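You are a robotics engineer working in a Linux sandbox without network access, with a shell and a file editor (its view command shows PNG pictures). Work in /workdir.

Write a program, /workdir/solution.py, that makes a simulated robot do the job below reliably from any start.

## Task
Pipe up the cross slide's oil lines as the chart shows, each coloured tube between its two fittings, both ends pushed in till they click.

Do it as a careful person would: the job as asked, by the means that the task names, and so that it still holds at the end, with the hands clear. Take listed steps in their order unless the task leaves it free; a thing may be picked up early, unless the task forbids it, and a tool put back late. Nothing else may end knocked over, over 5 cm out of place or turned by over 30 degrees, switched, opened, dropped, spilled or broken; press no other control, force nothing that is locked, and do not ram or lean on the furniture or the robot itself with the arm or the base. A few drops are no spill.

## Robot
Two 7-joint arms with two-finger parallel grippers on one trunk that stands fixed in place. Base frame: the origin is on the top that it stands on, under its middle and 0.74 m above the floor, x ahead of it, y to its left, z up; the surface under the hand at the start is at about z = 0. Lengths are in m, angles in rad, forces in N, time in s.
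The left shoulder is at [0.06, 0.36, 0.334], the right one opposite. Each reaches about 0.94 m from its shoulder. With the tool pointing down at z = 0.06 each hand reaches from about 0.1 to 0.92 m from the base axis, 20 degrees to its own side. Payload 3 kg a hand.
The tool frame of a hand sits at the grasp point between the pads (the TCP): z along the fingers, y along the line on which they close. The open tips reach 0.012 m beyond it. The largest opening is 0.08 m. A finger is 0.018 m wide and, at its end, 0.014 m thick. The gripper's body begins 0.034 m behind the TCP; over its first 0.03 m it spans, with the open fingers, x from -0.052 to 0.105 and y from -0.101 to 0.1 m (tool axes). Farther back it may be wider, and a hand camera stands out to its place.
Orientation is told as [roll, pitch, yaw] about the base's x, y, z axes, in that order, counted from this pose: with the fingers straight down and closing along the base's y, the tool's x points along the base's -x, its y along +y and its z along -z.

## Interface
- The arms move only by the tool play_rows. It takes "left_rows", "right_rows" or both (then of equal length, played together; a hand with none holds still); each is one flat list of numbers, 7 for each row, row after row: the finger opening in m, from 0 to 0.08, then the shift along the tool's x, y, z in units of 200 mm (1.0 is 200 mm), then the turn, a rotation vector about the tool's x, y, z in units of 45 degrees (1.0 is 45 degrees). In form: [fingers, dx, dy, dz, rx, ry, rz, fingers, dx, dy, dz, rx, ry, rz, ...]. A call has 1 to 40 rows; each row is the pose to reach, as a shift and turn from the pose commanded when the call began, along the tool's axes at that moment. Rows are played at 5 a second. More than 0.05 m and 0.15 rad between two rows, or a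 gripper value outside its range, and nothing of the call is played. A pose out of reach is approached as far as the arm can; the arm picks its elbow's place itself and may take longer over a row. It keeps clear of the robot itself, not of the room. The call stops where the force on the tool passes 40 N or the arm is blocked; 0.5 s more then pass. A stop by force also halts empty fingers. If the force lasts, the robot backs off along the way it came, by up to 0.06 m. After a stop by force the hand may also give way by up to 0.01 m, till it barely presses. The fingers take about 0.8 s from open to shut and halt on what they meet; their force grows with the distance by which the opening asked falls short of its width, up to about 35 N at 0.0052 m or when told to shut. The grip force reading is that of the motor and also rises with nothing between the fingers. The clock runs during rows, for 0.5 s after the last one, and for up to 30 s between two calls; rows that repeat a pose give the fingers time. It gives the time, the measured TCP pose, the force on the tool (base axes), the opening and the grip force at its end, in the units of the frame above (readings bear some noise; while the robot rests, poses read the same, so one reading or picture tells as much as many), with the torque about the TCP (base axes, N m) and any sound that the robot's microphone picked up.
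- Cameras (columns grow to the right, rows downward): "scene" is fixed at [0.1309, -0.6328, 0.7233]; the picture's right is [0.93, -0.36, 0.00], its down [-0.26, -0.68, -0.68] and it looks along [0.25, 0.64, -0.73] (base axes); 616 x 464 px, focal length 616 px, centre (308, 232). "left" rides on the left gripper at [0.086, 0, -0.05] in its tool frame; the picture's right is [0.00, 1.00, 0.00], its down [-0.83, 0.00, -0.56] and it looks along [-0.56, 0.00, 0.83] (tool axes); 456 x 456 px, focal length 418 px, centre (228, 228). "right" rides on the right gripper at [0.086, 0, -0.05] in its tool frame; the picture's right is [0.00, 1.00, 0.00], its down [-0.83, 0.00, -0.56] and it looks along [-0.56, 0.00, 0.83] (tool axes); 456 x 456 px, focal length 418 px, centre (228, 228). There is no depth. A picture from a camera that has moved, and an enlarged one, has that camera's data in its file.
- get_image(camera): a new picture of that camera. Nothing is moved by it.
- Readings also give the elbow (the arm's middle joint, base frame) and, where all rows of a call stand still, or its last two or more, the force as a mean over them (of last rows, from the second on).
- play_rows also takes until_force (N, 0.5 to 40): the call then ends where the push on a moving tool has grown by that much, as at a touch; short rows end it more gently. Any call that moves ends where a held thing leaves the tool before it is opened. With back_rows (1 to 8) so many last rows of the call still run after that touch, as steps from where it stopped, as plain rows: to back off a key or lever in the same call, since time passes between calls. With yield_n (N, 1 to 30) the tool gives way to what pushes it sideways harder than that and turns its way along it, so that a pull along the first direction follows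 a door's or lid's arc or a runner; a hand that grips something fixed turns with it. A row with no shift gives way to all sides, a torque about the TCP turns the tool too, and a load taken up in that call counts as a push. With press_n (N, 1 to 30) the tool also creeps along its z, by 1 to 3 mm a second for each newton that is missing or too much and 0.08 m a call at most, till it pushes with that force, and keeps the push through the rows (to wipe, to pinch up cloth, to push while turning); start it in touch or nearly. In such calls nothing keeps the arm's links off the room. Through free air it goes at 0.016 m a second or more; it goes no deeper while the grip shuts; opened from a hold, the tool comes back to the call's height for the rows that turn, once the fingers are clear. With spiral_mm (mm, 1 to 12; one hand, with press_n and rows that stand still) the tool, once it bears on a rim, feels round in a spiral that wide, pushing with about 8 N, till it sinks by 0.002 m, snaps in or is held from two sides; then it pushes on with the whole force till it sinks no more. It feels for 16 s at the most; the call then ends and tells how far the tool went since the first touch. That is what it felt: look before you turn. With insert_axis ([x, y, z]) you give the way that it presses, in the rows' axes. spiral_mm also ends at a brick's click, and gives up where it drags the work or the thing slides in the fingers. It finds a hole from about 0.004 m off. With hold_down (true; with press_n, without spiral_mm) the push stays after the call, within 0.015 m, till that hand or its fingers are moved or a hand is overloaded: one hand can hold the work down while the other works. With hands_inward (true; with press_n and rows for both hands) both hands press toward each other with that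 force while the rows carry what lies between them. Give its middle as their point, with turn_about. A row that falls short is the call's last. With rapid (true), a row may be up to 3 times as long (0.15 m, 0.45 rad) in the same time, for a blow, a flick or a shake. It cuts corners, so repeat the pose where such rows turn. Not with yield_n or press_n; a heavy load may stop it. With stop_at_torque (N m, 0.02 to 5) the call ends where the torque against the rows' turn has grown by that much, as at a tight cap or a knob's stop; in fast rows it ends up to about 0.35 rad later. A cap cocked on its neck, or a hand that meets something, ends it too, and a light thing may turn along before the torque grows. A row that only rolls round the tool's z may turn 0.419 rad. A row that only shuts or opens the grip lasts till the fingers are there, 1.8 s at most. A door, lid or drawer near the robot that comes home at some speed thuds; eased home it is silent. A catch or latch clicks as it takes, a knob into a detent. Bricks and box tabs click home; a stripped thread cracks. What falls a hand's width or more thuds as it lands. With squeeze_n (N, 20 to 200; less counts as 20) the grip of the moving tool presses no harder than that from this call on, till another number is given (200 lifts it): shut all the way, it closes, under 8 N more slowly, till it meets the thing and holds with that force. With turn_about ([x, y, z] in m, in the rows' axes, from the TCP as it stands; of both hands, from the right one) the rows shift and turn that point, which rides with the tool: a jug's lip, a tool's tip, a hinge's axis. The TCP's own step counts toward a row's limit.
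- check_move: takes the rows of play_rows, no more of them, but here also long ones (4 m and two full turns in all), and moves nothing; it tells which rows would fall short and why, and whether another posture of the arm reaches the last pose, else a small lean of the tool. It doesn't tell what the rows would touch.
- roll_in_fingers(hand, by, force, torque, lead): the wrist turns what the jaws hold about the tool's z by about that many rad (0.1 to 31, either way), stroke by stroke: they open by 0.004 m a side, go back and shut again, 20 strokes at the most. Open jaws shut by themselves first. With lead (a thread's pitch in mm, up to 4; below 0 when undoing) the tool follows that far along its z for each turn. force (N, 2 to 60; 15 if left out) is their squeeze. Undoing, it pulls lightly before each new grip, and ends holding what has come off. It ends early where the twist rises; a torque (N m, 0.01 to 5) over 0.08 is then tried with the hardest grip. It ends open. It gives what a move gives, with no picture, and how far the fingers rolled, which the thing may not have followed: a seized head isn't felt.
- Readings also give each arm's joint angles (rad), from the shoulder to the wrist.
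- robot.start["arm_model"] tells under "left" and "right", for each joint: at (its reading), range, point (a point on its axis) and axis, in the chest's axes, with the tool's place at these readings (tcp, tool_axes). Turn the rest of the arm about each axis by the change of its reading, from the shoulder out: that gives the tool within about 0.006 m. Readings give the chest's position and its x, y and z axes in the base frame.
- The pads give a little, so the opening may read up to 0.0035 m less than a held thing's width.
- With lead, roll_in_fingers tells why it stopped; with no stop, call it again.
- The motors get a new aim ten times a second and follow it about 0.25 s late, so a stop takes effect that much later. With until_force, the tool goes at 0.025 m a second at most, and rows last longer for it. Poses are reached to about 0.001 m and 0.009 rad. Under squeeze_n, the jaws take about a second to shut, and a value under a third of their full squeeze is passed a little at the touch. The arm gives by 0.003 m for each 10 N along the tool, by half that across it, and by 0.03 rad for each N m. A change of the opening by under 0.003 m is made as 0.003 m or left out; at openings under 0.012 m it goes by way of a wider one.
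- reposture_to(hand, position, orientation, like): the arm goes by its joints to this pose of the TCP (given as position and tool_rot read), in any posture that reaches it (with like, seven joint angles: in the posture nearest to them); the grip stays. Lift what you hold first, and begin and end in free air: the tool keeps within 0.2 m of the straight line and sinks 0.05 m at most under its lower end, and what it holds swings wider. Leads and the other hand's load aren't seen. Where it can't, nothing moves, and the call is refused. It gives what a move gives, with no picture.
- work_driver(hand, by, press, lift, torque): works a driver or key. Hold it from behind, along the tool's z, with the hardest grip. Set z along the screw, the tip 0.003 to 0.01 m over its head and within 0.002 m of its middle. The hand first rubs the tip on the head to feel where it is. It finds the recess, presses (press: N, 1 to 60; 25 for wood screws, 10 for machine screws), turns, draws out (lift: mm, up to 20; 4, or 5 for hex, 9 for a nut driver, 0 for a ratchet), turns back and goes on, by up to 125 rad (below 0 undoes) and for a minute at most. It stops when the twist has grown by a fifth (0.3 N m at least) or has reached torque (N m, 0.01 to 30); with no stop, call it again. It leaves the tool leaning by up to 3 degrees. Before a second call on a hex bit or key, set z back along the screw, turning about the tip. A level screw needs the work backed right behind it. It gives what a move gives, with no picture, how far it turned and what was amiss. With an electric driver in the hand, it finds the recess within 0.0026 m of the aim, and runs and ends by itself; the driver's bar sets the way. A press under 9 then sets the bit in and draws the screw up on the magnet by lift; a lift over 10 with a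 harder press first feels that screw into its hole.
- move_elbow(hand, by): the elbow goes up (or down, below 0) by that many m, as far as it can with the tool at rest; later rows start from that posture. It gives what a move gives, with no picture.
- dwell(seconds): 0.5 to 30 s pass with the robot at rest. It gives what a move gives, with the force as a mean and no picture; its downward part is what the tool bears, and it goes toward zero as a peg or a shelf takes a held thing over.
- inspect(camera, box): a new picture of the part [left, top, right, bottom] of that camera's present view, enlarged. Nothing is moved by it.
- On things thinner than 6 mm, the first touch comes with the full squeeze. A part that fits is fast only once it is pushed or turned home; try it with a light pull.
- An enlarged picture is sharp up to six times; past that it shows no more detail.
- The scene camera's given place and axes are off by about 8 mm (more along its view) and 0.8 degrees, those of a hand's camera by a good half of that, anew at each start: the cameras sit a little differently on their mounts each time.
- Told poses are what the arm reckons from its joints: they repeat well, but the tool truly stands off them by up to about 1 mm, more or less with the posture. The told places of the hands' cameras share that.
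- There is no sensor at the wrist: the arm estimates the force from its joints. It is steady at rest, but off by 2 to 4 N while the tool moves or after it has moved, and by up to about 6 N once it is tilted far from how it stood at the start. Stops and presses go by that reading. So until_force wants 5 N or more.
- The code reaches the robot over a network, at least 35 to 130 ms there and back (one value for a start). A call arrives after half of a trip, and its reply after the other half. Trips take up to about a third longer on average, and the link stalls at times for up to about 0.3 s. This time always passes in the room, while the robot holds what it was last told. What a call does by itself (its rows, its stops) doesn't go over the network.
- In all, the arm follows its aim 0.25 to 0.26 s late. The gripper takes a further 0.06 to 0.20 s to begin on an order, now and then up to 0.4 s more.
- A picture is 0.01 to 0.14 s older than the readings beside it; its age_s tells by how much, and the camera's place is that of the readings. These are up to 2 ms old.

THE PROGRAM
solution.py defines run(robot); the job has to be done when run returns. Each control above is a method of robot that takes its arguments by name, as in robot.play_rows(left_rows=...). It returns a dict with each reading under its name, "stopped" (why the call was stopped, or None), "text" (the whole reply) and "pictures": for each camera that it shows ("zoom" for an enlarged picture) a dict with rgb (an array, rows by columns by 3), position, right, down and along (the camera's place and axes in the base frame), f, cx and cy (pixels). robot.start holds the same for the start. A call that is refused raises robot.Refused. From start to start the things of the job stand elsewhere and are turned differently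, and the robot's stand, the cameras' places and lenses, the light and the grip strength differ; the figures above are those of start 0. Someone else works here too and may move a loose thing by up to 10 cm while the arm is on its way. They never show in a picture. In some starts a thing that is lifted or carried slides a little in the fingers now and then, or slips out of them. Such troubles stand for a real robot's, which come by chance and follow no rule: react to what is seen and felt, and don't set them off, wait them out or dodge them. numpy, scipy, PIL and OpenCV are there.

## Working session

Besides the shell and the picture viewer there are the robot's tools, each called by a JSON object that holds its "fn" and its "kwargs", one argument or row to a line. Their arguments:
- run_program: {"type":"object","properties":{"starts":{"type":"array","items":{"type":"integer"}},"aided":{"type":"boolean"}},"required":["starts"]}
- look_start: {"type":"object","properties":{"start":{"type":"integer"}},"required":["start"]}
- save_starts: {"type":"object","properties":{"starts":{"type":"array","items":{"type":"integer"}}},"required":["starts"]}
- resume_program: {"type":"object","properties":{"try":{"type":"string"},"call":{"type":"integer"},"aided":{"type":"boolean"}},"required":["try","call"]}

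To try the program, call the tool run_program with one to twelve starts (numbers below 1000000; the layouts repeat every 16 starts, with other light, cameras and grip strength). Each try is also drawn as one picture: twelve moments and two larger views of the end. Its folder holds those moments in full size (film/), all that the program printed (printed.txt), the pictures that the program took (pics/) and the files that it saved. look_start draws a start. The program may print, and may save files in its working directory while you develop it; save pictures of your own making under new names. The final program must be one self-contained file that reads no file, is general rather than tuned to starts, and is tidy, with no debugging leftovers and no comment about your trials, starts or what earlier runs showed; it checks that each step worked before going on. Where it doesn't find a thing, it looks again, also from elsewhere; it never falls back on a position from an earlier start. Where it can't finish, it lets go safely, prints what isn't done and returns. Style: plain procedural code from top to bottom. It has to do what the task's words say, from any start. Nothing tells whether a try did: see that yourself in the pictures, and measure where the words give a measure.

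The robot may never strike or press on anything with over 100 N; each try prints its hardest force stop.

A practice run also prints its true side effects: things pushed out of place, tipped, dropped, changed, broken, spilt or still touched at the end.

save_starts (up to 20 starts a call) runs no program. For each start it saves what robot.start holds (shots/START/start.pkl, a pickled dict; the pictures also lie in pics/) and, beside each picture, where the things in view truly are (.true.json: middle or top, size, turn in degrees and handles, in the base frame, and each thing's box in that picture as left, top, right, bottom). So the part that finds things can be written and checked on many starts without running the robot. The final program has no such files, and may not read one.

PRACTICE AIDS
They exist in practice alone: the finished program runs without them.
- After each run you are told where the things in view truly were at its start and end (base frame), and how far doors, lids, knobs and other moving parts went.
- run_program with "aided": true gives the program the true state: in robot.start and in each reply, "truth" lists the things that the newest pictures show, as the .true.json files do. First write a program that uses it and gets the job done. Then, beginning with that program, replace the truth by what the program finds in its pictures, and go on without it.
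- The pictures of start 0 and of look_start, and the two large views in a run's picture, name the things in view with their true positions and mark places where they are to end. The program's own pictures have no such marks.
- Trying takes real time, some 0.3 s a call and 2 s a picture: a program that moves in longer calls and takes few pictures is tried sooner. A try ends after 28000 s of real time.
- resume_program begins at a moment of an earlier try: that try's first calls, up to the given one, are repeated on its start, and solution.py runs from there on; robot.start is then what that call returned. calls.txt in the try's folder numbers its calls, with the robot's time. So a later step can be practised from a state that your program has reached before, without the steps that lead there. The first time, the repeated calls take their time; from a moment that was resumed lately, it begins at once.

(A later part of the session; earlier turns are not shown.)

```bash
cd /workdir/dev && sed -n 860,1300p final.py
```

```text
    cell.tried_spots[fitting].append(spot.point)
    return spot


def length_on_rig(start, end):
    """How much of a straight tube between two places would lie among the fittings."""
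    x, y, _ = in_rig_frame(np.linspace(start, end, 30)).T
    return np.linalg.norm((end - start)[:2]) * np.mean((x > -0.03) & (x < 0.21) & (np.abs(y) < 0.17))


def put_down(hand, grasp, origin, distances, fitting):
    """Lay what the hand holds on a free spot round `origin`; give that place."""
    def laying(spot):
        return laying_pose(hand, spot, grasp)

    def crossing(spot):
        return (0.05 if anchor_of(fitting) else 0.3) * length_on_rig(origin, spot.point)

    spot = free_spot(origin, distances, (0.0, -0.6, 0.6), fitting, hand, laying, 0.0, crossing)
    here, pose = cell.pose[hand], laying(spot)
    while hand_clearance(pose) < 0.005 and pose[2] < 0.1:
        pose = raised(pose, 0.005)
    way = [pose_at((*end[:2], max(here[2], 0.16)), end[3]) for end in (here, pose)] + [eased(hand, raised(pose, 0.04))]
    if travel(hand, *way, speed=0.15) and move(hand, raised(pose, 0.015), speed=0.08):
        move(hand, pose, speed=0.02, until_force=7)
    let_go(hand)
    return spot.point


def lay_out(hand, fitting):
    """Trail the far end of the tube that hangs from an upright plug onto the bench; give its place and the yaw."""
    def hanging(spot):
        return hanging_pose(hand, spot, fitting)

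    def twist_and_crossing(spot):
        return 0.08 * max(abs(wrap(spot.yaw - hanging(spot)[3])) - 1.3, 0) + 0.15 * length_on_rig(top, spot.point)

    top, here = fitting_top(fitting), cell.pose[hand]
    spot = free_spot(top, (0.25,), (0.0,), cell.partner[fitting], hand, hanging, 0.04, twist_and_crossing)
    start = hanging(spot)
    if here[2] < 0.4:
        travel(hand, eased(hand, raised(here, 0.45 - here[2])), speed=0.1)
    travel(hand, eased(hand, raised(start, 0.1)), eased(hand, raised(start, 0.03)), speed=0.15)
    touched = start - np.r_[0.06 * ahead(spot.yaw), 0, 0, 0]
    travel(hand, start, raised(touched, -0.05), eased(hand, seating_pose(fitting, start[3], 0.09)), speed=0.1)
    return spot.point, start[3]


# ---------------------------------------------------------------- from hand to hand
# A plug that was picked off the bench lies across the fingers. The other hand takes it from behind,
# with its fingers crosswise to the first one's, so that the two grips line it up in both directions.

GIVING_TILT, TAKING_ROLL = np.radians(-47), np.radians(50)


def hand_over(giver, front, place, lean):
    """Pass the plug to the other hand, which leans so on it; tell whether that hand holds it."""
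    taker, side = OTHER[giver], SIDE[giver]

    def giving(back=0.0):
        return pose_at(place, -side * np.pi / 2, GIVING_TILT, front + (-0.4 * back, 0, back))

    def taking(aside=0.0, back=0.0):
        return pose_at(place, 0.0, lean, front_in_taker(lean) + (aside, 0, back), side * TAKING_ROLL)

    here, level = cell.pose[giver], place[2] + 0.03
    lifted = pose_at((*here[:2], max(level - 0.06, here[2])), here[3])
    if not (travel(giver, lifted, pose_at((*place[:2], level), giving()[3]), giving(), speed=0.2) and holding(giver)):
        return False
    cell.opening[taker] = 0.04
    near = travel(taker, raised(taking(0.05, 0.16), 0.05), taking(0.05, 0.06))
    near = near and move(taker, taking(0.05), taking(), speed=0.07)
    if near:
        set_fingers(taker, 0.0)
    if not (near and 0.010 < width(taker) < 0.016):
        set_fingers(taker, 0.04)
        move(taker, taking(0.05), taking(0.05, 0.10), speed=0.1)
        park(taker)
        return False
    set_fingers(giver, PICK_OPENING)
    move(giver, giving(0.08), speed=0.12)
    park(giver)
    cell.busy = taker
    return holding(taker)


# ---------------------------------------------------------------- pushing in

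STEM_LENGTH = 0.010
OILER_LEAN = np.radians(-20)


def fitting_top(name):
    return placed(FITTINGS[name], cell.rig)


def anchor_of(fitting):
    """The fitting that holds the other end of this fitting's tube, or None while that end is loose."""
    return cell.partner[fitting] if cell.partner[fitting] in cell.seated else None


def lean_at(fitting):
    return OILER_LEAN if fitting == 'OUT' else 0.0


def seating_pose(fitting, yaw, height):
    """The pose that holds a plug upright with its tip so high over a fitting."""
    lean = lean_at(fitting)
    return pose_at(fitting_top(fitting) + (0, 0, height + STEM_LENGTH), yaw, lean, front_in_taker(lean))


def bear_down(hand):
    down = axes_of(cell.pose[hand]).T @ (0, 0, -1)
    note(cell.robot.play_rows(**{hand + '_rows': [0.0] * 35}, press_n=22, spiral_mm=4, insert_axis=down.tolist()))


def press(hand, fitting, yaw):
    """From just over a fitting, push the held plug in; tell whether it clicked."""
    move(hand, seating_pose(fitting, yaw, -0.004), speed=0.012, until_force=6)
    heard = cell.reply['text']
    bear_down(hand)
    return 'heard: snap' in heard + cell.reply['text']


def release(hand, fitting):
    """Let a seated plug go. The fingers spread as they rise, or else sway, so that its tube slides off their pads."""
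    set_fingers(hand, PICK_OPENING)
    here = cell.pose[hand]
    move(hand, raised(here, 0.02), speed=0.1)
    spread = fitting_top(fitting) + (0, 0, 0.02) + np.outer((-0.05, -0.035, 0.035, 0.05), axes_of(here)[:, 1])
    roomy = clearance(spread, fitting) > 0.008
    set_fingers(hand, 0.07 if roomy else 0.04)
    if anchor_of(fitting) and not roomy:
        sway = np.r_[0.018 * ahead(here[3]), 0, 0, 0]
        move(hand, raised(here + sway, 0.03), raised(here - sway, 0.04), speed=0.04)
    move(hand, raised(here, 0.08), speed=0.05)
    travel(hand, eased(hand, raised(here, 0.16)), speed=0.12)


def sweep(hand, fitting, yaw, radius):
    """Circle outward with the plug's tip, to shove aside a tube that lies across the fitting."""
    middle = seating_pose(fitting, yaw, 0.002)
    circle = []
    for angle in np.arange(0, 4 * np.pi, np.pi / 6):
        pose = middle + np.r_[radius * min(angle / (2 * np.pi), 1) * ahead(angle), 0, 0, 0]
        while hand_clearance(pose, fitting) < 0.002 and np.linalg.norm(pose - middle) > 0.002:
            pose = middle + 0.8 * (pose - middle)
        circle.append(pose)
    move(hand, middle, *circle, raised(middle, 0.004), speed=0.05)


def push_in(hand, fitting, yaw):
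    """Bring the held plug to a fitting and seat it; tell whether it clicked."""
    over = eased(hand, seating_pose(fitting, yaw, 0.10))
    descent = [seating_pose(fitting, yaw, height) for height in (0.04, 0.007)]
    if not (travel(hand, over, speed=0.15) and move(hand, *descent, speed=0.08)):
        return False
    for radius in (0.02, 0.03, 0.024) if fitting in cell.covered else (0.0, 0.018, 0.028):
        if radius:
            sweep(hand, fitting, yaw, radius)
        if not holding(hand):
            break
        if press(hand, fitting, yaw):
            release(hand, fitting)
            return True
        height = (cell.pose[hand] - seating_pose(fitting, yaw, 0.0))[2]
        move(hand, raised(cell.pose[hand], 0.006 - height), speed=0.04)
        if height < -STEM_LENGTH - 0.003:  # the plug has slid up in the fingers
            break
    move(hand, raised(cell.pose[hand], 0.03), over, speed=0.1)
    return False


def regrip(fitting):
    """Take hold of a seated plug, each time from another side; tell whether its hand holds it."""
    seat = cell.seated[fitting]
    hand, turns = seat.hand, (0.0, 0.6, -0.6, 1.1, -1.1)
    first, *others = [seating_pose(fitting, seat.yaw + turn, seat.lift - STEM_LENGTH) for turn in turns]
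    grips = [first] + [grip for grip in others if hand_clearance(grip, fitting) > 0.003 and low_margin(hand, grip) > 0]
    grip = grips[seat.misses % len(grips)]
    cell.opening[hand] = PICK_OPENING
    if fly(hand, eased(hand, raised(grip, 0.14))) and move(hand, raised(grip, 0.04), speed=0.08):
        move(hand, grip, speed=0.02, until_force=12)
    if distance_to(hand, grip) < 0.006:
        rows = [value for opening in (0.022, 0.018, 0.015, 0.012, 0.0, 0.0) for value in (opening, 0, 0, 0, 0, 0, 0)]
        note(cell.robot.play_rows(**{hand + '_rows': rows}, yield_n=3, squeeze_n=20))
        square = not cell.reply['stopped'] and distance_to(hand, grip) < 0.005
        set_fingers(hand, 0.0 if square and holding(hand) else PICK_OPENING, squeeze_n=200)
        if holding(hand):
            return True
    seat.misses += 1
    release(hand, fitting)
    return False


def insert(hand, colour, fitting):
    """Seat the plug that a hand holds upright; lay it down again if it won't go in."""
    yaw = 0.0
    if anchor_of(fitting) is None and holding(hand):
        cell.places[colour], yaw = lay_out(hand, fitting)
    if holding(hand) and push_in(hand, fitting, yaw):
        cell.seated[fitting] = SimpleNamespace(
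            colour=colour, hand=hand, yaw=yaw, lift=0.0, misses=0, pushed_again=False)
    else:
        set_aside(hand, None, colour, fitting)


def set_aside(hand, grasp, colour, fitting):
    """Lay down what is left in a hand, within the length of its tube."""
    if width(hand) < 0.0007:
        let_go(hand)
    elif anchor_of(fitting):
        cell.places[colour] = put_down(hand, grasp, fitting_top(anchor_of(fitting)), (0.22, 0.18, 0.25), fitting)
    else:
        cell.places[colour] = put_down(hand, grasp, cell.places[colour], (0.12, 0.16, 0.08), fitting)


def refit(fitting):
    """Draw a seated plug and put it in anew, which also lays its tube out afresh if the other end is loose."""
    seat, popped = cell.seated[fitting], cell.popped
    if not regrip(fitting):
        return
    move(seat.hand, raised(cell.pose[seat.hand], 0.025), speed=0.012)
    if holding(seat.hand):
        del cell.seated[fitting]
        cell.popped = popped
        insert(seat.hand, seat.colour, fitting)
    else:
        seat.misses += 1
        let_go(seat.hand)


def push_home(fitting):
    """Push a plug home that stands too high. If that has not helped, a tube lies under it, and it is fitted anew."""
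    seat = cell.seated[fitting]
    if seat.pushed_again:
        cell.covered.add(fitting)
        refit(fitting)
    elif regrip(fitting):
        bear_down(seat.hand)
        release(seat.hand, fitting)
        seat.pushed_again = True


# ---------------------------------------------------------------- checking the seats
# A plug's outline is fitted to enlarged pictures from several sides, each lined up by the outline of the fitting.

CHECK_VIEWS = (('left', -0.9, -0.2), ('left', -0.3, -0.05), ('right', 0.3, -0.05), ('right', 0.9, -0.2))


def hexagon_edges(radius, low, high, spin):
    """Short pieces of the edges of an upright hexagon, as pairs of ends."""
    corners = np.array([radius * ahead(spin + turn) for turn in np.radians(np.arange(0, 361, 60))])
    foot, head = corners + (0, 0, low), corners + (0, 0, high)
    edges = ((foot[:-1], foot[1:]), (head[:-1], head[1:]), (foot[1:], head[1:]))
    lines = np.concatenate([np.linspace(start, end, 5, axis=1) for start, end in edges])
    return np.stack([lines[:, :-1], lines[:, 1:]], 2).reshape(-1, 2, 3)


def with_slopes(picture, point):
    """The picture, with the change of its colours for each millimetre at a point."""
    per_mm = np.float32(0.001 * picture['f'] / np.linalg.norm(picture['eye'] - point))
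    soft = cv2.GaussianBlur(np.log(picture['rgb'] + 20), (0, 0), 0.25 * float(per_mm))
    return dict(picture, slopes=[per_mm * np.gradient(soft, axis=axis) for axis in (1, 0)])


def outline_fit(picture, top, edges, shifts, leans):
    """How well the near edges of a solid on a fitting show, for each of some shifts and leans."""
    middles, sight = edges.mean(1), (picture['eye'] - top)[:2]
    near = middles[:, :2] @ sight > -0.35 * np.linalg.norm(sight) * np.linalg.norm(middles[:, :2], axis=1)
    along = np.diff(project(picture, top + edges[near]), axis=1)[:, 0]
    along /= np.linalg.norm(along, axis=1, keepdims=True)
    points = top + middles[near] + shifts[:, None] + leans[:, None] * (middles[near, 2:] + 0.004)
    pixels = (project(picture, points) - 0.5).astype(np.float32)
    right, down = (cv2.remap(slope, pixels, None, cv2.INTER_LINEAR) for slope in picture['slopes'])
    across = np.linalg.norm(right * along[:, 1:] - down * along[:, :1], axis=2)
    askew = np.linalg.norm(right * along[:, :1] + down * along[:, 1:], axis=2)
    return ((across - askew) / (across + askew + 0.25)).mean(1)


def seat_state(pictures, top):
    """How plainly a plug shows in a fitting, and how far it stands out of it."""
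    slips = level_grid((0, 0), 0.0026, 0.0002, 0.0).reshape(-1, 3)
    leans = level_grid((0, 0), 0.12, 0.024, 0.0).reshape(-1, 3)
    lifts, leans = map(np.array, zip(*product(np.arange(-0.001, 0.0081, 0.0005)[:, None] * (0, 0, 1), leans)))
    fitting = hexagon_edges(0.0085, -0.0087, 0.0, cell.rig[3] + np.pi / 6)
    plugs = [hexagon_edges(0.0068, 0.0009, 0.0219, spin) for spin in np.radians(np.arange(0, 60, 7.5))]
    fits, weights = [], []
    for picture in pictures:
        picture = with_slopes(picture, top)
        lined_up = outline_fit(picture, top, fitting, slips, 0 * slips)
        fits.append([outline_fit(picture, top + slips[lined_up.argmax()], plug, lifts, leans) for plug in plugs])
        weights.append(max(lined_up.max(), 0.01) ** 2)
    fit = np.average(fits, 0, weights).max(0)
    return fit.max(), lifts[fit.argmax(), 2]


def check_seats():
    """Look at the seated plugs; forget those that are out, and give the fittings where one stands too high."""
    pictures = {name: [] for name in cell.seated}
    for hand, yaw, tilt in CHECK_VIEWS[::-1 if cell.busy == 'right' else 1]:
        cell.opening[hand] = 0.08
        fly(hand, eased(hand, view_pose(placed((0.07, 0, 0.05), cell.rig), 0.35, yaw, tilt)))
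        for name in pictures:
            pictures[name].append(enlarged(hand, fitting_top(name) + (0, 0, 0.01), 0.03))
    states = {name: seat_state(views, fitting_top(name)) for name, views in pictures.items()}
    for name, (plainness, lift) in states.items():
        cell.seated[name].lift = lift
        if plainness < 0.19:
            del cell.seated[name]
    cell.popped = False
    return [name for name, seat in cell.seated.items() if seat.lift > 0.0012]


# ---------------------------------------------------------------- the job

TUBE_REACH = 0.36
PATIENCE = 3200  # seconds, after which no new try is begun


def find_grasp(colour, fitting):
    """A way to take a loose plug, looked for where it should be and then from all round; or else to take the tube."""
    place, anchor = cell.places[colour], anchor_of(fitting)
    around = fitting_top(anchor)[1] + np.array([-0.2, 0, 0.2]) if anchor else cell.rig[1] + SURVEY_ASIDES
    around = sorted(around, key=lambda y: abs(y - place[1]))
    views = [(x, y, yaw) for x, yaw in ((0.28, 0.0), (0.42, 0.5)) for y in around]
    doubtful = []
    for count, (x, y, yaw) in enumerate([(*place[:2], 0.0), *views[:3 if anchor else None]]):
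        picture = look_down(x, y, yaw, colour)
        plugs = on_bench(picture, colour)
        if anchor:
            plugs = [plug for plug in plugs if np.linalg.norm(plug.point - fitting_top(anchor)) < TUBE_REACH]
        plugs = plugs[:1 if anchor else 2]
        choice = choose_grasp([plug for plug in plugs if plug.score > PLAIN_SCORE], fitting)
        if not choice:
            doubtful += plugs
            if not anchor:
                doubtful += [find for find in on_bench(picture, colour, tube_score) if find.score > 0.6][:12]
            choice = choose_grasp(doubtful, fitting) if count >= len(around) else None
        if choice:
            return choice
    return None


def passing_place(anchor):
    """Where to change hands: high enough for a free tube to hang, or just behind the end that is seated."""
    if anchor is None:
        return np.array([cell.rig[0] - 0.03, 0.0, 0.48])
    x, y, z = fitting_top(anchor)
    y = np.clip(y, -0.08, 0.22)
    return np.array([max(x + 0.05, 0.37 + 0.4 * max(y - 0.1, 0)), y, z + 0.18])


def fit_end(colour, fitting):
    """One try at bringing a loose end of a tube into a fitting; tell whether there was anything to try."""
    choice, anchor = find_grasp(colour, fitting), anchor_of(fitting)
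    if choice is None:
        cell.failures.clear()
        if anchor:
            refit(anchor)
        return anchor is not None
    find, giver, grasp = choice
    cell.places[colour] = find.point
    front = pick(giver, find, grasp)
    if front is None:
        return True
    if grasp in GIVING_GRASPS and hand_over(giver, front, passing_place(anchor), lean_at(fitting)):
        insert(OTHER[giver], colour, fitting)
    elif grasp in GIVING_GRASPS or anchor:
        set_aside(cell.busy, grasp if cell.busy == giver else None, colour, fitting)
    else:
        distances = (0.22, 0.18, 0.25) if find.is_plug else (0.28, 0.22, 0.34)
        cell.places[colour] = put_down(giver, grasp, find.point, distances, fitting)
    return True


def connect(colour, ends):
    """Seat both ends of a tube, the one at the oiler or else the one at the manifold first."""
    for _ in range(14):
        empty = [name for name in ends if name not in cell.seated]
        if not empty or cell.reply['t'] > PATIENCE:
            break
        if not fit_end(colour, empty[0]):
            break
        if cell.popped:
            check_seats()


def pipe_up():
    """Do the job; give what is left undone, in words."""
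    for hand in HANDS:
        park(hand)
    if not (find_rig() or find_rig()):
        return 'no tube is fitted, since the fittings were not found'
    lines = read_chart()
    if lines is None:
        return 'no tube is fitted, since the chart could not be read'
    cell.partner = {near: far for ends in lines.values() for near, far in (ends, ends[::-1])}
    cell.places = survey()
    nearest_first = sorted(lines, key=lambda colour: abs(cell.places[colour][1] - cell.rig[1]))
    too_high = []
    for _ in range(6):
        for fitting in too_high:
            push_home(fitting)
        for colour in nearest_first:
            connect(colour, lines[colour])
        too_high = check_seats()
        undone = [f'the {colour} tube is not home in {name}' for colour, ends in lines.items() for name in ends
                  if name in too_high or name not in cell.seated]
        if not undone:
            break
    return ', '.join(undone)


def stand_clear():
    """Let down whatever is still held, and park both hands."""
    for hand in sorted(HANDS, key=lambda hand: hand != cell.busy):
        if cell.opening[hand] == 0:
            move(hand, raised(cell.pose[hand], min(0.08 - cell.pose[hand][2], 0)), speed=0.025, until_force=6)
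            let_go(hand)
        park(hand)


def run(robot):
    begin(robot)
    try:
        undone = pipe_up()
    except robot.Refused as refusal:
        empty = ', '.join(name for name in FITTINGS if name not in cell.seated)
        undone = f'a call was refused ({refusal}); fittings still empty: {empty or "none"}'
    stand_clear()
    print(f'Not done: {undone}.' if undone else 'All six lines are piped up.')
```

```bash
cd /workdir/dev && python3 mock.py $PWD/final.py 1 2 2>&1 | tail -15; cp final.py old/v34_final.py; cp ../solution.py old/v34_solution.py; cp final.py /workdir/solution.py; grep -n -i -E 'DBG|debug|pickle|open\(|truth' /workdir/solution.py
```

```text
All six lines are piped up.
43 [983, 14318.396582847621]
Not done: the red tube is not home in OUT, the green tube is not home in GIB, the black tube is not home in SCREW.
53 [2169, 29677.043751126403]
```

{"fn": "run_program", "kwargs": {
  "starts": [97,98,99,100,101,102,105,106,107,108,109,110],
  "aided": false
}}

```text
start 97: the program ran to its end; ended at 1346 s after 612 calls; force stops 0; side effects: none; picture: runs/040_start97/film.png
truly, at the start (base frame, m): red oil tube middle [0.299, -0.317, 0.003]; red tube end middle [0.229, -0.233, 0.006], turned -127.0 degrees; red tube end middle [0.199, -0.272, 0.006], turned -127.0 degrees; yellow oil tube middle [0.398, 0.352, 0.004]; yellow tube end middle [0.306, 0.29, 0.006], turned -46.0 degrees; yellow tube end middle [0.347, 0.256, 0.006], turned -43.0 degrees; green oil tube middle [0.508, -0.331, 0.003]; green tube end middle [0.405, -0.368, 0.006], turned -57.0 degrees; green tube end middle [0.432, -0.41, 0.006], turned -57.0 degrees; white oil tube middle [0.284, 0.483, 0.003]; orange oil tube middle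 [0.431, 0.377, 0.004]; orange tube end middle [0.323, 0.4, 0.006], turned -89.0 degrees; orange tube end middle [0.325, 0.351, 0.006], turned -87.0 degrees; black oil tube middle [0.312, -0.125, 0.003]; black tube end middle [0.2, -0.138, 0.006], turned -59.0 degrees; black tube end middle [0.225, -0.181, 0.006], turned -59.0 degrees
truly, at the end (base frame, m): red oil tube middle [0.343, 0.185, 0.05]; red tube end middle [0.427, 0.185, 0.05], turned -20.0 degrees; red tube end middle [0.319, 0.15, 0.044], turned -140.0 degrees; yellow oil tube middle [0.431, 0.081, 0.073]; yellow tube end middle [0.494, 0.037, 0.058], turned -120.0 degrees; yellow tube end middle [0.319, 0.11, 0.044], turned -123.0 degrees; green oil tube middle [0.362, 0.12, 0.109]; green tube end middle [0.319, 0.07, 0.044], turned -57.0 degrees; green tube end middle [0.431, 0.079, 0.058], turned -120.0 degrees; white oil tube middle [0.352, -0.048, 0.082]; white tube end middle [0.431, -0.005, 0.058], turned 179.0 degrees; white tube end middle [0.319, 0.03, 0.044], turned -123.0 degrees; orange oil tube middle [0.351, -0.105, 0.082]; orange tube end middle [0.431, -0.089, 0.058], turned 120.0 degrees; orange tube end middle [0.319, -0.01, 0.044], turned -123.0 degrees; black oil tube middle [0.386, -0.072, 0.084]
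All six lines are piped up.

start 98: the program ran to its end; ended at 1095 s after 518 calls; force stops 0; side effects: none; picture: runs/040_start98/film.png
truly, at the start (base frame, m): red oil tube middle [0.344, -0.187, 0.003]; red tube end middle [0.238, -0.162, 0.006], turned -90.0 degrees; red tube end middle [0.238, -0.212, 0.006], turned -90.0 degrees; yellow oil tube middle [0.306, 0.335, 0.006]; yellow tube end middle [0.201, 0.309, 0.006], turned 99.0 degrees; yellow tube end middle [0.238, 0.263, 0.007], turned 144.0 degrees; green oil tube middle [0.399, -0.34, 0.003]; green tube end middle [0.317, -0.269, 0.006], turned -118.0 degrees; green tube end middle [0.294, -0.313, 0.006], turned -118.0 degrees; white oil tube middle [0.29, 0.421, 0.003]; white tube end middle [0.212, 0.499, 0.006], turned -125.0 degrees; white tube end middle [0.188, 0.456, 0.006], turned -122.0 degrees; orange oil tube middle [0.392, 0.479, 0.003]; orange tube end middle [0.294, 0.528, 0.006], turned -104.0 degrees; orange tube end middle [0.282, 0.479, 0.006], turned -104.0 degrees; black oil tube middle [0.453, -0.089, 0.003]
truly, at the end (base frame, m): red oil tube middle [0.338, 0.286, 0.05]; red tube end middle [0.427, 0.285, 0.05], turned -18.0 degrees; red tube end middle [0.318, 0.25, 0.044], turned 180.0 degrees; yellow oil tube middle [0.399, 0.184, 0.128]; yellow tube end middle [0.319, 0.21, 0.044], turned -63.0 degrees; yellow tube end middle [0.494, 0.137, 0.058], turned 33.0 degrees; green oil tube middle [0.386, 0.226, 0.065]; green tube end middle [0.319, 0.17, 0.044], turned -123.0 degrees; green tube end middle [0.431, 0.179, 0.058], turned 36.0 degrees; white oil tube middle [0.403, 0.165, 0.07]; white tube end middle [0.319, 0.13, 0.044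], turned -27.0 degrees; white tube end middle [0.431, 0.095, 0.058], turned 1.0 degrees; orange oil tube middle [0.412, 0.094, 0.082]; orange tube end middle [0.319, 0.09, 0.044], turned -122.0 degrees; orange tube end middle [0.431, 0.011, 0.058], turned 75.0 degrees; black oil tube middle [0.414, 0.097, 0.068]
All six lines are piped up.

start 99: the program ran to its end; ended at 1176 s after 546 calls; force stops 1, the hardest at 40 N; side effects: none; picture: runs/040_start99/film.png
truly, at the start (base frame, m): red oil tube middle [0.348, -0.144, 0.007]; red tube end middle [0.243, -0.152, 0.006], turned -73.0 degrees; red tube end middle [0.258, -0.2, 0.006], turned -73.0 degrees; yellow oil tube middle [0.319, 0.293, 0.003]; yellow tube end middle [0.212, 0.317, 0.006], turned -89.0 degrees; yellow tube end middle [0.213, 0.267, 0.006], turned -89.0 degrees; green oil tube middle [0.363, -0.409, 0.003]; green tube end middle [0.258, -0.378, 0.006], turned -94.0 degrees; green tube end middle [0.255, -0.428, 0.006], turned -94.0 degrees; white oil tube middle [0.495, 0.466, 0.003]; white tube end middle [0.387, 0.486, 0.006], turned -88.0 degrees; white tube end middle [0.389, 0.436, 0.006], turned -88.0 degrees; orange oil tube middle [0.537, 0.401, 0.003]; orange tube end middle [0.429, 0.387, 0.006], turned -70.0 degrees; orange tube end middle [0.446, 0.34, 0.006], turned -70.0 degrees; black oil tube middle [0.437, -0.219, 0.003]
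truly, at the end (base frame, m): red oil tube middle [0.352, 0.178, 0.054]; red tube end middle [0.319, 0.149, 0.045], turned 151.0 degrees; red tube end middle [0.427, 0.185, 0.05], turned -19.0 degrees; yellow oil tube middle [0.428, 0.119, 0.076]; yellow tube end middle [0.319, 0.11, 0.044], turned -3.0 degrees; yellow tube end middle [0.494, 0.037, 0.058], turned 60.0 degrees; green oil tube middle [0.402, 0.103, 0.054]; green tube end middle [0.431, 0.079, 0.058], turned -179.0 degrees; green tube end middle [0.319, 0.07, 0.044], turned -57.0 degrees; white oil tube middle [0.366, -0.048, 0.098]; white tube end middle [0.319, 0.03, 0.044], turned 57.0 degrees; white tube end middle [0.431, -0.005, 0.058], turned 2.0 degrees; orange oil tube middle [0.347, -0.105, 0.093]; orange tube end middle [0.431, -0.089, 0.058], turned 120.0 degrees; orange tube end middle [0.319, -0.01, 0.044], turned -123.0 degrees; black oil tube middle [0.414, -0.003, 0.071]
All six lines are piped up.

start 100: the program ran to its end; ended at 1468 s after 666 calls; force stops 2, the hardest at 66 N; side effects: none; picture: runs/040_start100/film.png
truly, at the start (base frame, m): red oil tube middle [0.31, -0.266, 0.003]; red tube end middle [0.205, -0.293, 0.006], turned -62.0 degrees; red tube end middle [0.228, -0.337, 0.006], turned -62.0 degrees; yellow oil tube middle [0.301, 0.218, 0.003]; yellow tube end middle [0.2, 0.258, 0.006], turned -98.0 degrees; yellow tube end middle [0.192, 0.208, 0.006], turned -98.0 degrees; green oil tube middle [0.385, -0.398, 0.003]; green tube end middle [0.283, -0.437, 0.006], turned -56.0 degrees; green tube end middle [0.31, -0.478, 0.006], turned -56.0 degrees; white oil tube middle [0.482, 0.353, 0.003]; white tube end middle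 [0.374, 0.366, 0.006], turned -84.0 degrees; white tube end middle [0.378, 0.316, 0.006], turned -84.0 degrees; orange oil tube middle [0.285, 0.349, 0.003]; orange tube end middle [0.176, 0.35, 0.006], turned -78.0 degrees; orange tube end middle [0.187, 0.302, 0.006], turned -78.0 degrees; black oil tube middle [0.378, -0.191, 0.003]
truly, at the end (base frame, m): red oil tube middle [0.303, 0.116, 0.051]; red tube end middle [0.269, 0.101, 0.044], turned 119.0 degrees; red tube end middle [0.377, 0.135, 0.05], turned -105.0 degrees; yellow oil tube middle [0.358, -0.004, 0.087]; yellow tube end middle [0.444, -0.013, 0.058], turned -147.0 degrees; yellow tube end middle [0.27, 0.06, 0.044], turned -79.0 degrees; green oil tube middle [0.368, -0.007, 0.086]; green tube end middle [0.381, 0.028, 0.058], turned 179.0 degrees; green tube end middle [0.269, 0.02, 0.044], turned -74.0 degrees; white oil tube middle [0.365, -0.044, 0.078]; white tube end middle [0.269, -0.02, 0.044], turned -123.0 degrees; white tube end middle [0.381, -0.056, 0.058], turned -1.0 degrees; orange oil tube middle [0.3, -0.156, 0.075]; orange tube end middle [0.381, -0.139, 0.058], turned 117.0 degrees; orange tube end middle [0.269, -0.06, 0.044], turned -123.0 degrees; black oil tube middle [0.361, -0.129, 0.059]
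All six lines are piped up.

start 101: the program ran to its end; ended at 1052 s after 484 calls; force stops 0; side effects: none; picture: runs/040_start101/film.png
truly, at the start (base frame, m): red oil tube middle [0.307, -0.16, 0.003]; red tube end middle [0.198, -0.157, 0.006], turned -78.0 degrees; red tube end middle [0.208, -0.206, 0.006], turned -78.0 degrees; yellow oil tube middle [0.327, 0.222, 0.003]; yellow tube end middle [0.226, 0.238, 0.006], turned -98.0 degrees; yellow tube end middle [0.219, 0.188, 0.006], turned -98.0 degrees; green oil tube middle [0.297, -0.234, 0.003]; green tube end middle [0.19, -0.265, 0.006], turned -55.0 degrees; green tube end middle [0.219, -0.306, 0.006], turned -55.0 degrees; white oil tube middle [0.495, 0.454, 0.003]; white tube end middle [0.399, 0.505, 0.006], turned -105.0 degrees; white tube end middle [0.386, 0.457, 0.006], turned -105.0 degrees; orange oil tube middle [0.372, 0.359, 0.003]; orange tube end middle [0.295, 0.437, 0.006], turned -122.0 degrees; orange tube end middle [0.269, 0.394, 0.006], turned -122.0 degrees; black oil tube middle [0.426, -0.141, 0.003]
truly, at the end (base frame, m): red oil tube middle [0.359, 0.205, 0.045]; red tube end middle [0.319, 0.15, 0.044], turned 154.0 degrees; red tube end middle [0.427, 0.185, 0.05], turned 40.0 degrees; yellow oil tube middle [0.401, 0.03, 0.076]; yellow tube end middle [0.494, 0.037, 0.058], turned 179.0 degrees; yellow tube end middle [0.319, 0.11, 0.044], turned -58.0 degrees; green oil tube middle [0.361, 0.13, 0.094]; green tube end middle [0.431, 0.079, 0.058], turned -28.0 degrees; green tube end middle [0.319, 0.07, 0.044], turned 29.0 degrees; white oil tube middle [0.412, 0.038, 0.069]; white tube end middle [0.319, 0.03, 0.044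], turned -123.0 degrees; white tube end middle [0.431, -0.005, 0.058], turned 119.0 degrees; orange oil tube middle [0.418, -0.008, 0.09]; orange tube end middle [0.319, -0.01, 0.044], turned -123.0 degrees; orange tube end middle [0.431, -0.089, 0.058], turned 0.0 degrees; black oil tube middle [0.406, -0.076, 0.057]
All six lines are piped up.

start 102: the program ran to its end; ended at 1210 s after 628 calls; force stops 1, the hardest at 40 N; side effects: none; picture: runs/040_start102/film.png
truly, at the start (base frame, m): red oil tube middle [0.308, -0.135, 0.003]; red tube end middle [0.198, -0.122, 0.006], turned -79.0 degrees; red tube end middle [0.207, -0.171, 0.006], turned -79.0 degrees; yellow oil tube middle [0.432, 0.252, 0.003]; yellow tube end middle [0.347, 0.271, 0.006], turned -107.0 degrees; yellow tube end middle [0.324, 0.245, 0.006], turned -118.0 degrees; green oil tube middle [0.355, -0.359, 0.003]; green tube end middle [0.246, -0.367, 0.006], turned -73.0 degrees; green tube end middle [0.261, -0.415, 0.006], turned -73.0 degrees; white oil tube middle [0.371, 0.429, 0.003]; white tube end middle [0.281, 0.474, 0.006], turned -117.0 degrees; white tube end middle [0.259, 0.43, 0.006], turned -117.0 degrees; orange oil tube middle [0.543, 0.358, 0.003]; orange tube end middle [0.441, 0.397, 0.006], turned -98.0 degrees; orange tube end middle [0.434, 0.348, 0.006], turned -98.0 degrees; black oil tube middle [0.519, -0.174, 0.003]
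truly, at the end (base frame, m): red oil tube middle [0.348, 0.195, 0.045]; red tube end middle [0.426, 0.185, 0.05], turned -19.0 degrees; red tube end middle [0.32, 0.15, 0.044], turned -141.0 degrees; yellow oil tube middle [0.399, 0.032, 0.067]; yellow tube end middle [0.494, 0.037, 0.058], turned 180.0 degrees; yellow tube end middle [0.319, 0.109, 0.045], turned -61.0 degrees; green oil tube middle [0.386, 0.018, 0.068]; green tube end middle [0.431, 0.079, 0.058], turned 119.0 degrees; green tube end middle [0.319, 0.07, 0.044], turned -57.0 degrees; white oil tube middle [0.4, 0.055, 0.058]; white tube end middle [0.319, 0.03, 0.044], turned -123.0 degrees; white tube end middle [0.431, -0.005, 0.058], turned 0.0 degrees; orange oil tube middle [0.354, -0.107, 0.075]; orange tube end middle [0.431, -0.089, 0.058], turned 118.0 degrees; orange tube end middle [0.319, -0.01, 0.044], turned -123.0 degrees; black oil tube middle [0.403, -0.1, 0.06]
All six lines are piped up.

start 105: the program ran to its end; ended at 1465 s after 686 calls; force stops 0; side effects: none; picture: runs/040_start105/film.png
truly, at the start (base frame, m): red oil tube middle [0.325, -0.285, 0.003]; red tube end middle [0.22, -0.258, 0.006], turned -91.0 degrees; red tube end middle [0.219, -0.308, 0.006], turned -91.0 degrees; yellow oil tube middle [0.464, 0.252, 0.003]; yellow tube end middle [0.38, 0.321, 0.006], turned -116.0 degrees; yellow tube end middle [0.357, 0.276, 0.006], turned -116.0 degrees; green oil tube middle [0.437, -0.318, 0.003]; green tube end middle [0.33, -0.341, 0.006], turned -71.0 degrees; green tube end middle [0.35, -0.385, 0.006], turned -65.0 degrees; white oil tube middle [0.45, 0.469, 0.003]; white tube end middle [0.34, 0.47, 0.006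], turned -77.0 degrees; white tube end middle [0.352, 0.421, 0.006], turned -77.0 degrees; orange oil tube middle [0.309, 0.315, 0.003]; orange tube end middle [0.214, 0.291, 0.006], turned -80.0 degrees; orange tube end middle [0.223, 0.241, 0.006], turned -80.0 degrees; black oil tube middle [0.415, -0.193, 0.003]
truly, at the end (base frame, m): red oil tube middle [0.329, 0.156, 0.071]; red tube end middle [0.269, 0.15, 0.044], turned -60.0 degrees; red tube end middle [0.377, 0.185, 0.05], turned -59.0 degrees; yellow oil tube middle [0.345, 0.023, 0.07]; yellow tube end middle [0.444, 0.037, 0.058], turned 178.0 degrees; yellow tube end middle [0.27, 0.11, 0.044], turned -123.0 degrees; green oil tube middle [0.35, 0.124, 0.091]; green tube end middle [0.381, 0.079, 0.058], turned -91.0 degrees; green tube end middle [0.269, 0.07, 0.044], turned -57.0 degrees; white oil tube middle [0.353, 0.061, 0.066]; white tube end middle [0.269, 0.03, 0.044], turned -123.0 degrees; white tube end middle [0.381, -0.005, 0.058], turned 0.0 degrees; orange oil tube middle [0.331, -0.083, 0.066]; orange tube end middle [0.269, -0.01, 0.044], turned -102.0 degrees; orange tube end middle [0.381, -0.089, 0.058], turned -149.0 degrees; black oil tube middle [0.327, -0.078, 0.093]
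All six lines are piped up.

start 106: the program ran to its end; ended at 1423 s after 743 calls; force stops 0; side effects: none; picture: runs/040_start106/film.png
truly, at the start (base frame, m): red oil tube middle [0.462, -0.258, 0.003]; red tube end middle [0.353, -0.249, 0.006], turned -81.0 degrees; red tube end middle [0.361, -0.298, 0.006], turned -81.0 degrees; yellow oil tube middle [0.427, 0.253, 0.003]; yellow tube end middle [0.367, 0.217, 0.006], turned -98.0 degrees; yellow tube end middle [0.361, 0.168, 0.006], turned -98.0 degrees; green oil tube middle [0.416, -0.326, 0.003]; green tube end middle [0.305, -0.345, 0.006], turned -57.0 degrees; green tube end middle [0.332, -0.387, 0.006], turned -57.0 degrees; white oil tube middle [0.354, 0.413, 0.003]; white tube end middle [0.245, 0.416, 0.006], turned -79.0 degrees; white tube end middle [0.255, 0.367, 0.006], turned -79.0 degrees; orange oil tube middle [0.481, 0.389, 0.003]; orange tube end middle [0.377, 0.423, 0.006], turned -95.0 degrees; orange tube end middle [0.373, 0.373, 0.006], turned -95.0 degrees; black oil tube middle [0.409, -0.146, 0.003]
truly, at the end (base frame, m): red oil tube middle [0.342, 0.196, 0.077]; red tube end middle [0.427, 0.185, 0.05], turned -19.0 degrees; red tube end middle [0.319, 0.15, 0.044], turned 97.0 degrees; yellow oil tube middle [0.373, 0.049, 0.056]; yellow tube end middle [0.319, 0.11, 0.044], turned -124.0 degrees; yellow tube end middle [0.494, 0.037, 0.058], turned 0.0 degrees; green oil tube middle [0.402, 0.046, 0.078]; green tube end middle [0.431, 0.079, 0.058], turned -180.0 degrees; green tube end middle [0.319, 0.071, 0.044], turned 1.0 degrees; white oil tube middle [0.408, 0.058, 0.071]; white tube end middle [0.319, 0.03, 0.044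], turned -59.0 degrees; white tube end middle [0.431, -0.005, 0.058], turned 27.0 degrees; orange oil tube middle [0.409, -0.005, 0.087]; orange tube end middle [0.319, -0.01, 0.044], turned -122.0 degrees; orange tube end middle [0.431, -0.089, 0.058], turned 61.0 degrees; black oil tube middle [0.411, -0.001, 0.075]
All six lines are piped up.

start 107: the program ran to its end; ended at 1000 s after 470 calls; force stops 0; side effects: none; picture: runs/040_start107/film.png
truly, at the start (base frame, m): red oil tube middle [0.51, -0.26, 0.003]; red tube end middle [0.435, -0.179, 0.006], turned -94.0 degrees; red tube end middle [0.431, -0.229, 0.006], turned -94.0 degrees; yellow oil tube middle [0.3, 0.183, 0.011]; yellow tube end middle [0.23, 0.264, 0.006], turned -126.0 degrees; yellow tube end middle [0.2, 0.224, 0.006], turned -126.0 degrees; green oil tube middle [0.454, -0.385, 0.003]; green tube end middle [0.366, -0.321, 0.006], turned -113.0 degrees; green tube end middle [0.346, -0.367, 0.006], turned -113.0 degrees; white oil tube middle [0.355, 0.398, 0.003]; white tube end middle [0.267, 0.463, 0.006], turned -114.0 degrees; white tube end middle [0.247, 0.417, 0.006], turned -114.0 degrees; orange oil tube middle [0.475, 0.285, 0.003]; orange tube end middle [0.373, 0.323, 0.006], turned -97.0 degrees; orange tube end middle [0.367, 0.273, 0.006], turned -97.0 degrees; black oil tube middle [0.308, -0.182, 0.003]
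truly, at the end (base frame, m): red oil tube middle [0.349, 0.175, 0.057]; red tube end middle [0.319, 0.149, 0.045], turned 60.0 degrees; red tube end middle [0.427, 0.185, 0.05], turned -18.0 degrees; yellow oil tube middle [0.427, 0.114, 0.084]; yellow tube end middle [0.319, 0.11, 0.044], turned -120.0 degrees; yellow tube end middle [0.494, 0.037, 0.058], turned 1.0 degrees; green oil tube middle [0.392, 0.105, 0.055]; green tube end middle [0.319, 0.07, 0.044], turned -123.0 degrees; green tube end middle [0.431, 0.079, 0.058], turned 120.0 degrees; white oil tube middle [0.399, 0.063, 0.077]; white tube end middle [0.319, 0.03, 0.044], turned -122.0 degrees; white tube end middle [0.431, -0.005, 0.058], turned 84.0 degrees; orange oil tube middle [0.413, -0.015, 0.074]; orange tube end middle [0.319, -0.01, 0.044], turned -122.0 degrees; orange tube end middle [0.431, -0.089, 0.058], turned 88.0 degrees; black oil tube middle [0.413, -0.004, 0.072]
All six lines are piped up.

start 108: the program ran to its end; ended at 1165 s after 527 calls; force stops 0; side effects: none; picture: runs/040_start108/film.png
truly, at the start (base frame, m): red oil tube middle [0.437, -0.232, 0.003]; red tube end middle [0.358, -0.156, 0.006], turned -120.0 degrees; red tube end middle [0.333, -0.2, 0.006], turned -120.0 degrees; yellow oil tube middle [0.386, 0.393, 0.003]; yellow tube end middle [0.277, 0.361, 0.006], turned -63.0 degrees; yellow tube end middle [0.31, 0.322, 0.006], turned -66.0 degrees; green oil tube middle [0.301, -0.257, 0.003]; green tube end middle [0.192, -0.269, 0.006], turned -68.0 degrees; green tube end middle [0.211, -0.315, 0.006], turned -68.0 degrees; white oil tube middle [0.294, 0.51, 0.003]; white tube end middle [0.208, 0.557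, 0.006], turned -123.0 degrees; white tube end middle [0.18, 0.516, 0.006], turned -123.0 degrees; orange oil tube middle [0.4, 0.436, 0.004]; orange tube end middle [0.302, 0.48, 0.006], turned -102.0 degrees; orange tube end middle [0.292, 0.445, 0.006], turned -104.0 degrees; black oil tube middle [0.469, -0.084, 0.003]
truly, at the end (base frame, m): red oil tube middle [0.344, 0.286, 0.049]; red tube end middle [0.427, 0.285, 0.05], turned -19.0 degrees; red tube end middle [0.319, 0.25, 0.044], turned -121.0 degrees; yellow oil tube middle [0.423, 0.22, 0.102]; yellow tube end middle [0.319, 0.21, 0.044], turned -3.0 degrees; yellow tube end middle [0.494, 0.137, 0.058], turned 61.0 degrees; green oil tube middle [0.333, 0.188, 0.127]; green tube end middle [0.43, 0.179, 0.058], turned 120.0 degrees; green tube end middle [0.319, 0.17, 0.044], turned 15.0 degrees; white oil tube middle [0.373, 0.067, 0.056]; white tube end middle [0.32, 0.13, 0.044], turned -122.0 degrees; white tube end middle [0.431, 0.095, 0.058], turned -180.0 degrees; orange oil tube middle [0.351, -0.007, 0.087]; orange tube end middle [0.431, 0.011, 0.058], turned 120.0 degrees; orange tube end middle [0.319, 0.09, 0.044], turned -123.0 degrees; black oil tube middle [0.409, -0.009, 0.076]
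All six lines are piped up.

start 109: the program ran to its end; ended at 1104 s after 511 calls; force stops 0; side effects: none; picture: runs/040_start109/film.png
truly, at the start (base frame, m): red oil tube middle [0.458, -0.256, 0.004]; red tube end middle [0.35, -0.232, 0.006], turned -91.0 degrees; red tube end middle [0.355, -0.285, 0.006], turned -87.0 degrees; yellow oil tube middle [0.298, 0.284, 0.003]; yellow tube end middle [0.189, 0.288, 0.006], turned -79.0 degrees; yellow tube end middle [0.199, 0.239, 0.006], turned -79.0 degrees; green oil tube middle [0.407, -0.32, 0.003]; green tube end middle [0.304, -0.356, 0.006], turned -58.0 degrees; green tube end middle [0.331, -0.398, 0.006], turned -58.0 degrees; white oil tube middle [0.456, 0.497, 0.003]; white tube end middle [0.348, 0.491, 0.006], turned -74.0 degrees; white tube end middle [0.362, 0.443, 0.006], turned -74.0 degrees; orange oil tube middle [0.307, 0.372, 0.003]; orange tube end middle [0.207, 0.415, 0.006], turned -100.0 degrees; orange tube end middle [0.198, 0.366, 0.006], turned -100.0 degrees; black oil tube middle [0.24, -0.146, 0.003]
truly, at the end (base frame, m): red oil tube middle [0.295, 0.187, 0.049]; red tube end middle [0.377, 0.185, 0.05], turned -19.0 degrees; red tube end middle [0.269, 0.15, 0.044], turned -137.0 degrees; yellow oil tube middle [0.378, 0.096, 0.064]; yellow tube end middle [0.269, 0.11, 0.044], turned -57.0 degrees; yellow tube end middle [0.444, 0.037, 0.058], turned -125.0 degrees; green oil tube middle [0.351, 0.04, 0.082]; green tube end middle [0.381, 0.079, 0.058], turned 63.0 degrees; green tube end middle [0.269, 0.07, 0.044], turned -57.0 degrees; white oil tube middle [0.351, 0.057, 0.069]; white tube end middle [0.269, 0.03, 0.044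], turned -123.0 degrees; white tube end middle [0.381, -0.006, 0.058], turned 101.0 degrees; orange oil tube middle [0.364, -0.006, 0.083]; orange tube end middle [0.269, -0.01, 0.044], turned -123.0 degrees; orange tube end middle [0.381, -0.089, 0.058], turned 0.0 degrees; black oil tube middle [0.367, 0.0, 0.071]
All six lines are piped up.

start 110: the program ran to its end; ended at 1657 s after 942 calls; force stops 0; side effects: none; picture: runs/040_start110/film.png
truly, at the start (base frame, m): red oil tube middle [0.518, -0.14, 0.003]; red tube end middle [0.427, -0.08, 0.006], turned -110.0 degrees; red tube end middle [0.41, -0.127, 0.006], turned -110.0 degrees; yellow oil tube middle [0.365, 0.397, 0.003]; yellow tube end middle [0.255, 0.421, 0.006], turned -88.0 degrees; yellow tube end middle [0.263, 0.369, 0.006], turned -96.0 degrees; green oil tube middle [0.305, -0.276, 0.003]; green tube end middle [0.199, -0.252, 0.006], turned -89.0 degrees; green tube end middle [0.199, -0.302, 0.006], turned -89.0 degrees; white oil tube middle [0.483, 0.606, 0.003]; white tube end middle [0.377, 0.58, 0.006], turned -63.0 degrees; white tube end middle [0.4, 0.535, 0.006], turned -63.0 degrees; orange oil tube middle [0.439, 0.4, 0.004]; orange tube end middle [0.336, 0.443, 0.007], turned -108.0 degrees; orange tube end middle [0.332, 0.393, 0.006], turned -99.0 degrees; black oil tube middle [0.37, -0.06, 0.003]
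truly, at the end (base frame, m): red oil tube middle [0.419, 0.251, 0.055]; red tube end middle [0.419, 0.322, 0.036], turned -1.0 degrees; red tube end middle [0.387, 0.231, 0.011], turned 52.0 degrees; yellow oil tube middle [0.426, 0.207, 0.056]; yellow tube end middle [0.494, 0.137, 0.058], turned 121.0 degrees; yellow tube end middle [0.319, 0.21, 0.044], turned 57.0 degrees; green oil tube middle [0.373, 0.117, 0.113]; green tube end middle [0.431, 0.179, 0.058], turned 121.0 degrees; green tube end middle [0.319, 0.17, 0.044], turned -112.0 degrees; white oil tube middle [0.367, 0.048, 0.088]; white tube end middle [0.431, 0.095, 0.058], turned 121.0 degrees; white tube end middle [0.319, 0.13, 0.044], turned -123.0 degrees; orange oil tube middle [0.35, -0.006, 0.088]; orange tube end middle [0.431, 0.011, 0.058], turned 120.0 degrees; orange tube end middle [0.319, 0.09, 0.044], turned -123.0 degrees; black oil tube middle [0.426, 0.012, 0.074]
Not done: the red tube is not home in OUT, the red tube is not home in IN.
```

```bash
cd /workdir/runs/040_start110; ls; ls pics | wc -l; ls film; head -5 calls.txt; wc -l calls.txt; grep -n -i -E 'stop|pop|thud' ../040_start100/calls.txt | head -30
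```

```text
calls.txt
film
film.png
pics
printed.txt
solution.py
814
00_0s.png
01_35s.png
02_120s.png
03_179s.png
04_253s.png
05_400s.png
06_563s.png
07_862s.png
08_1009s.png
09_1184s.png
10_1468s.png
11_1657s.png
1 2.4 s play_rows
2 6.0 s play_rows
3 9.3 s play_rows
4 9.4 s get_image
5 11.1 s play_rows
942 calls.txt
```

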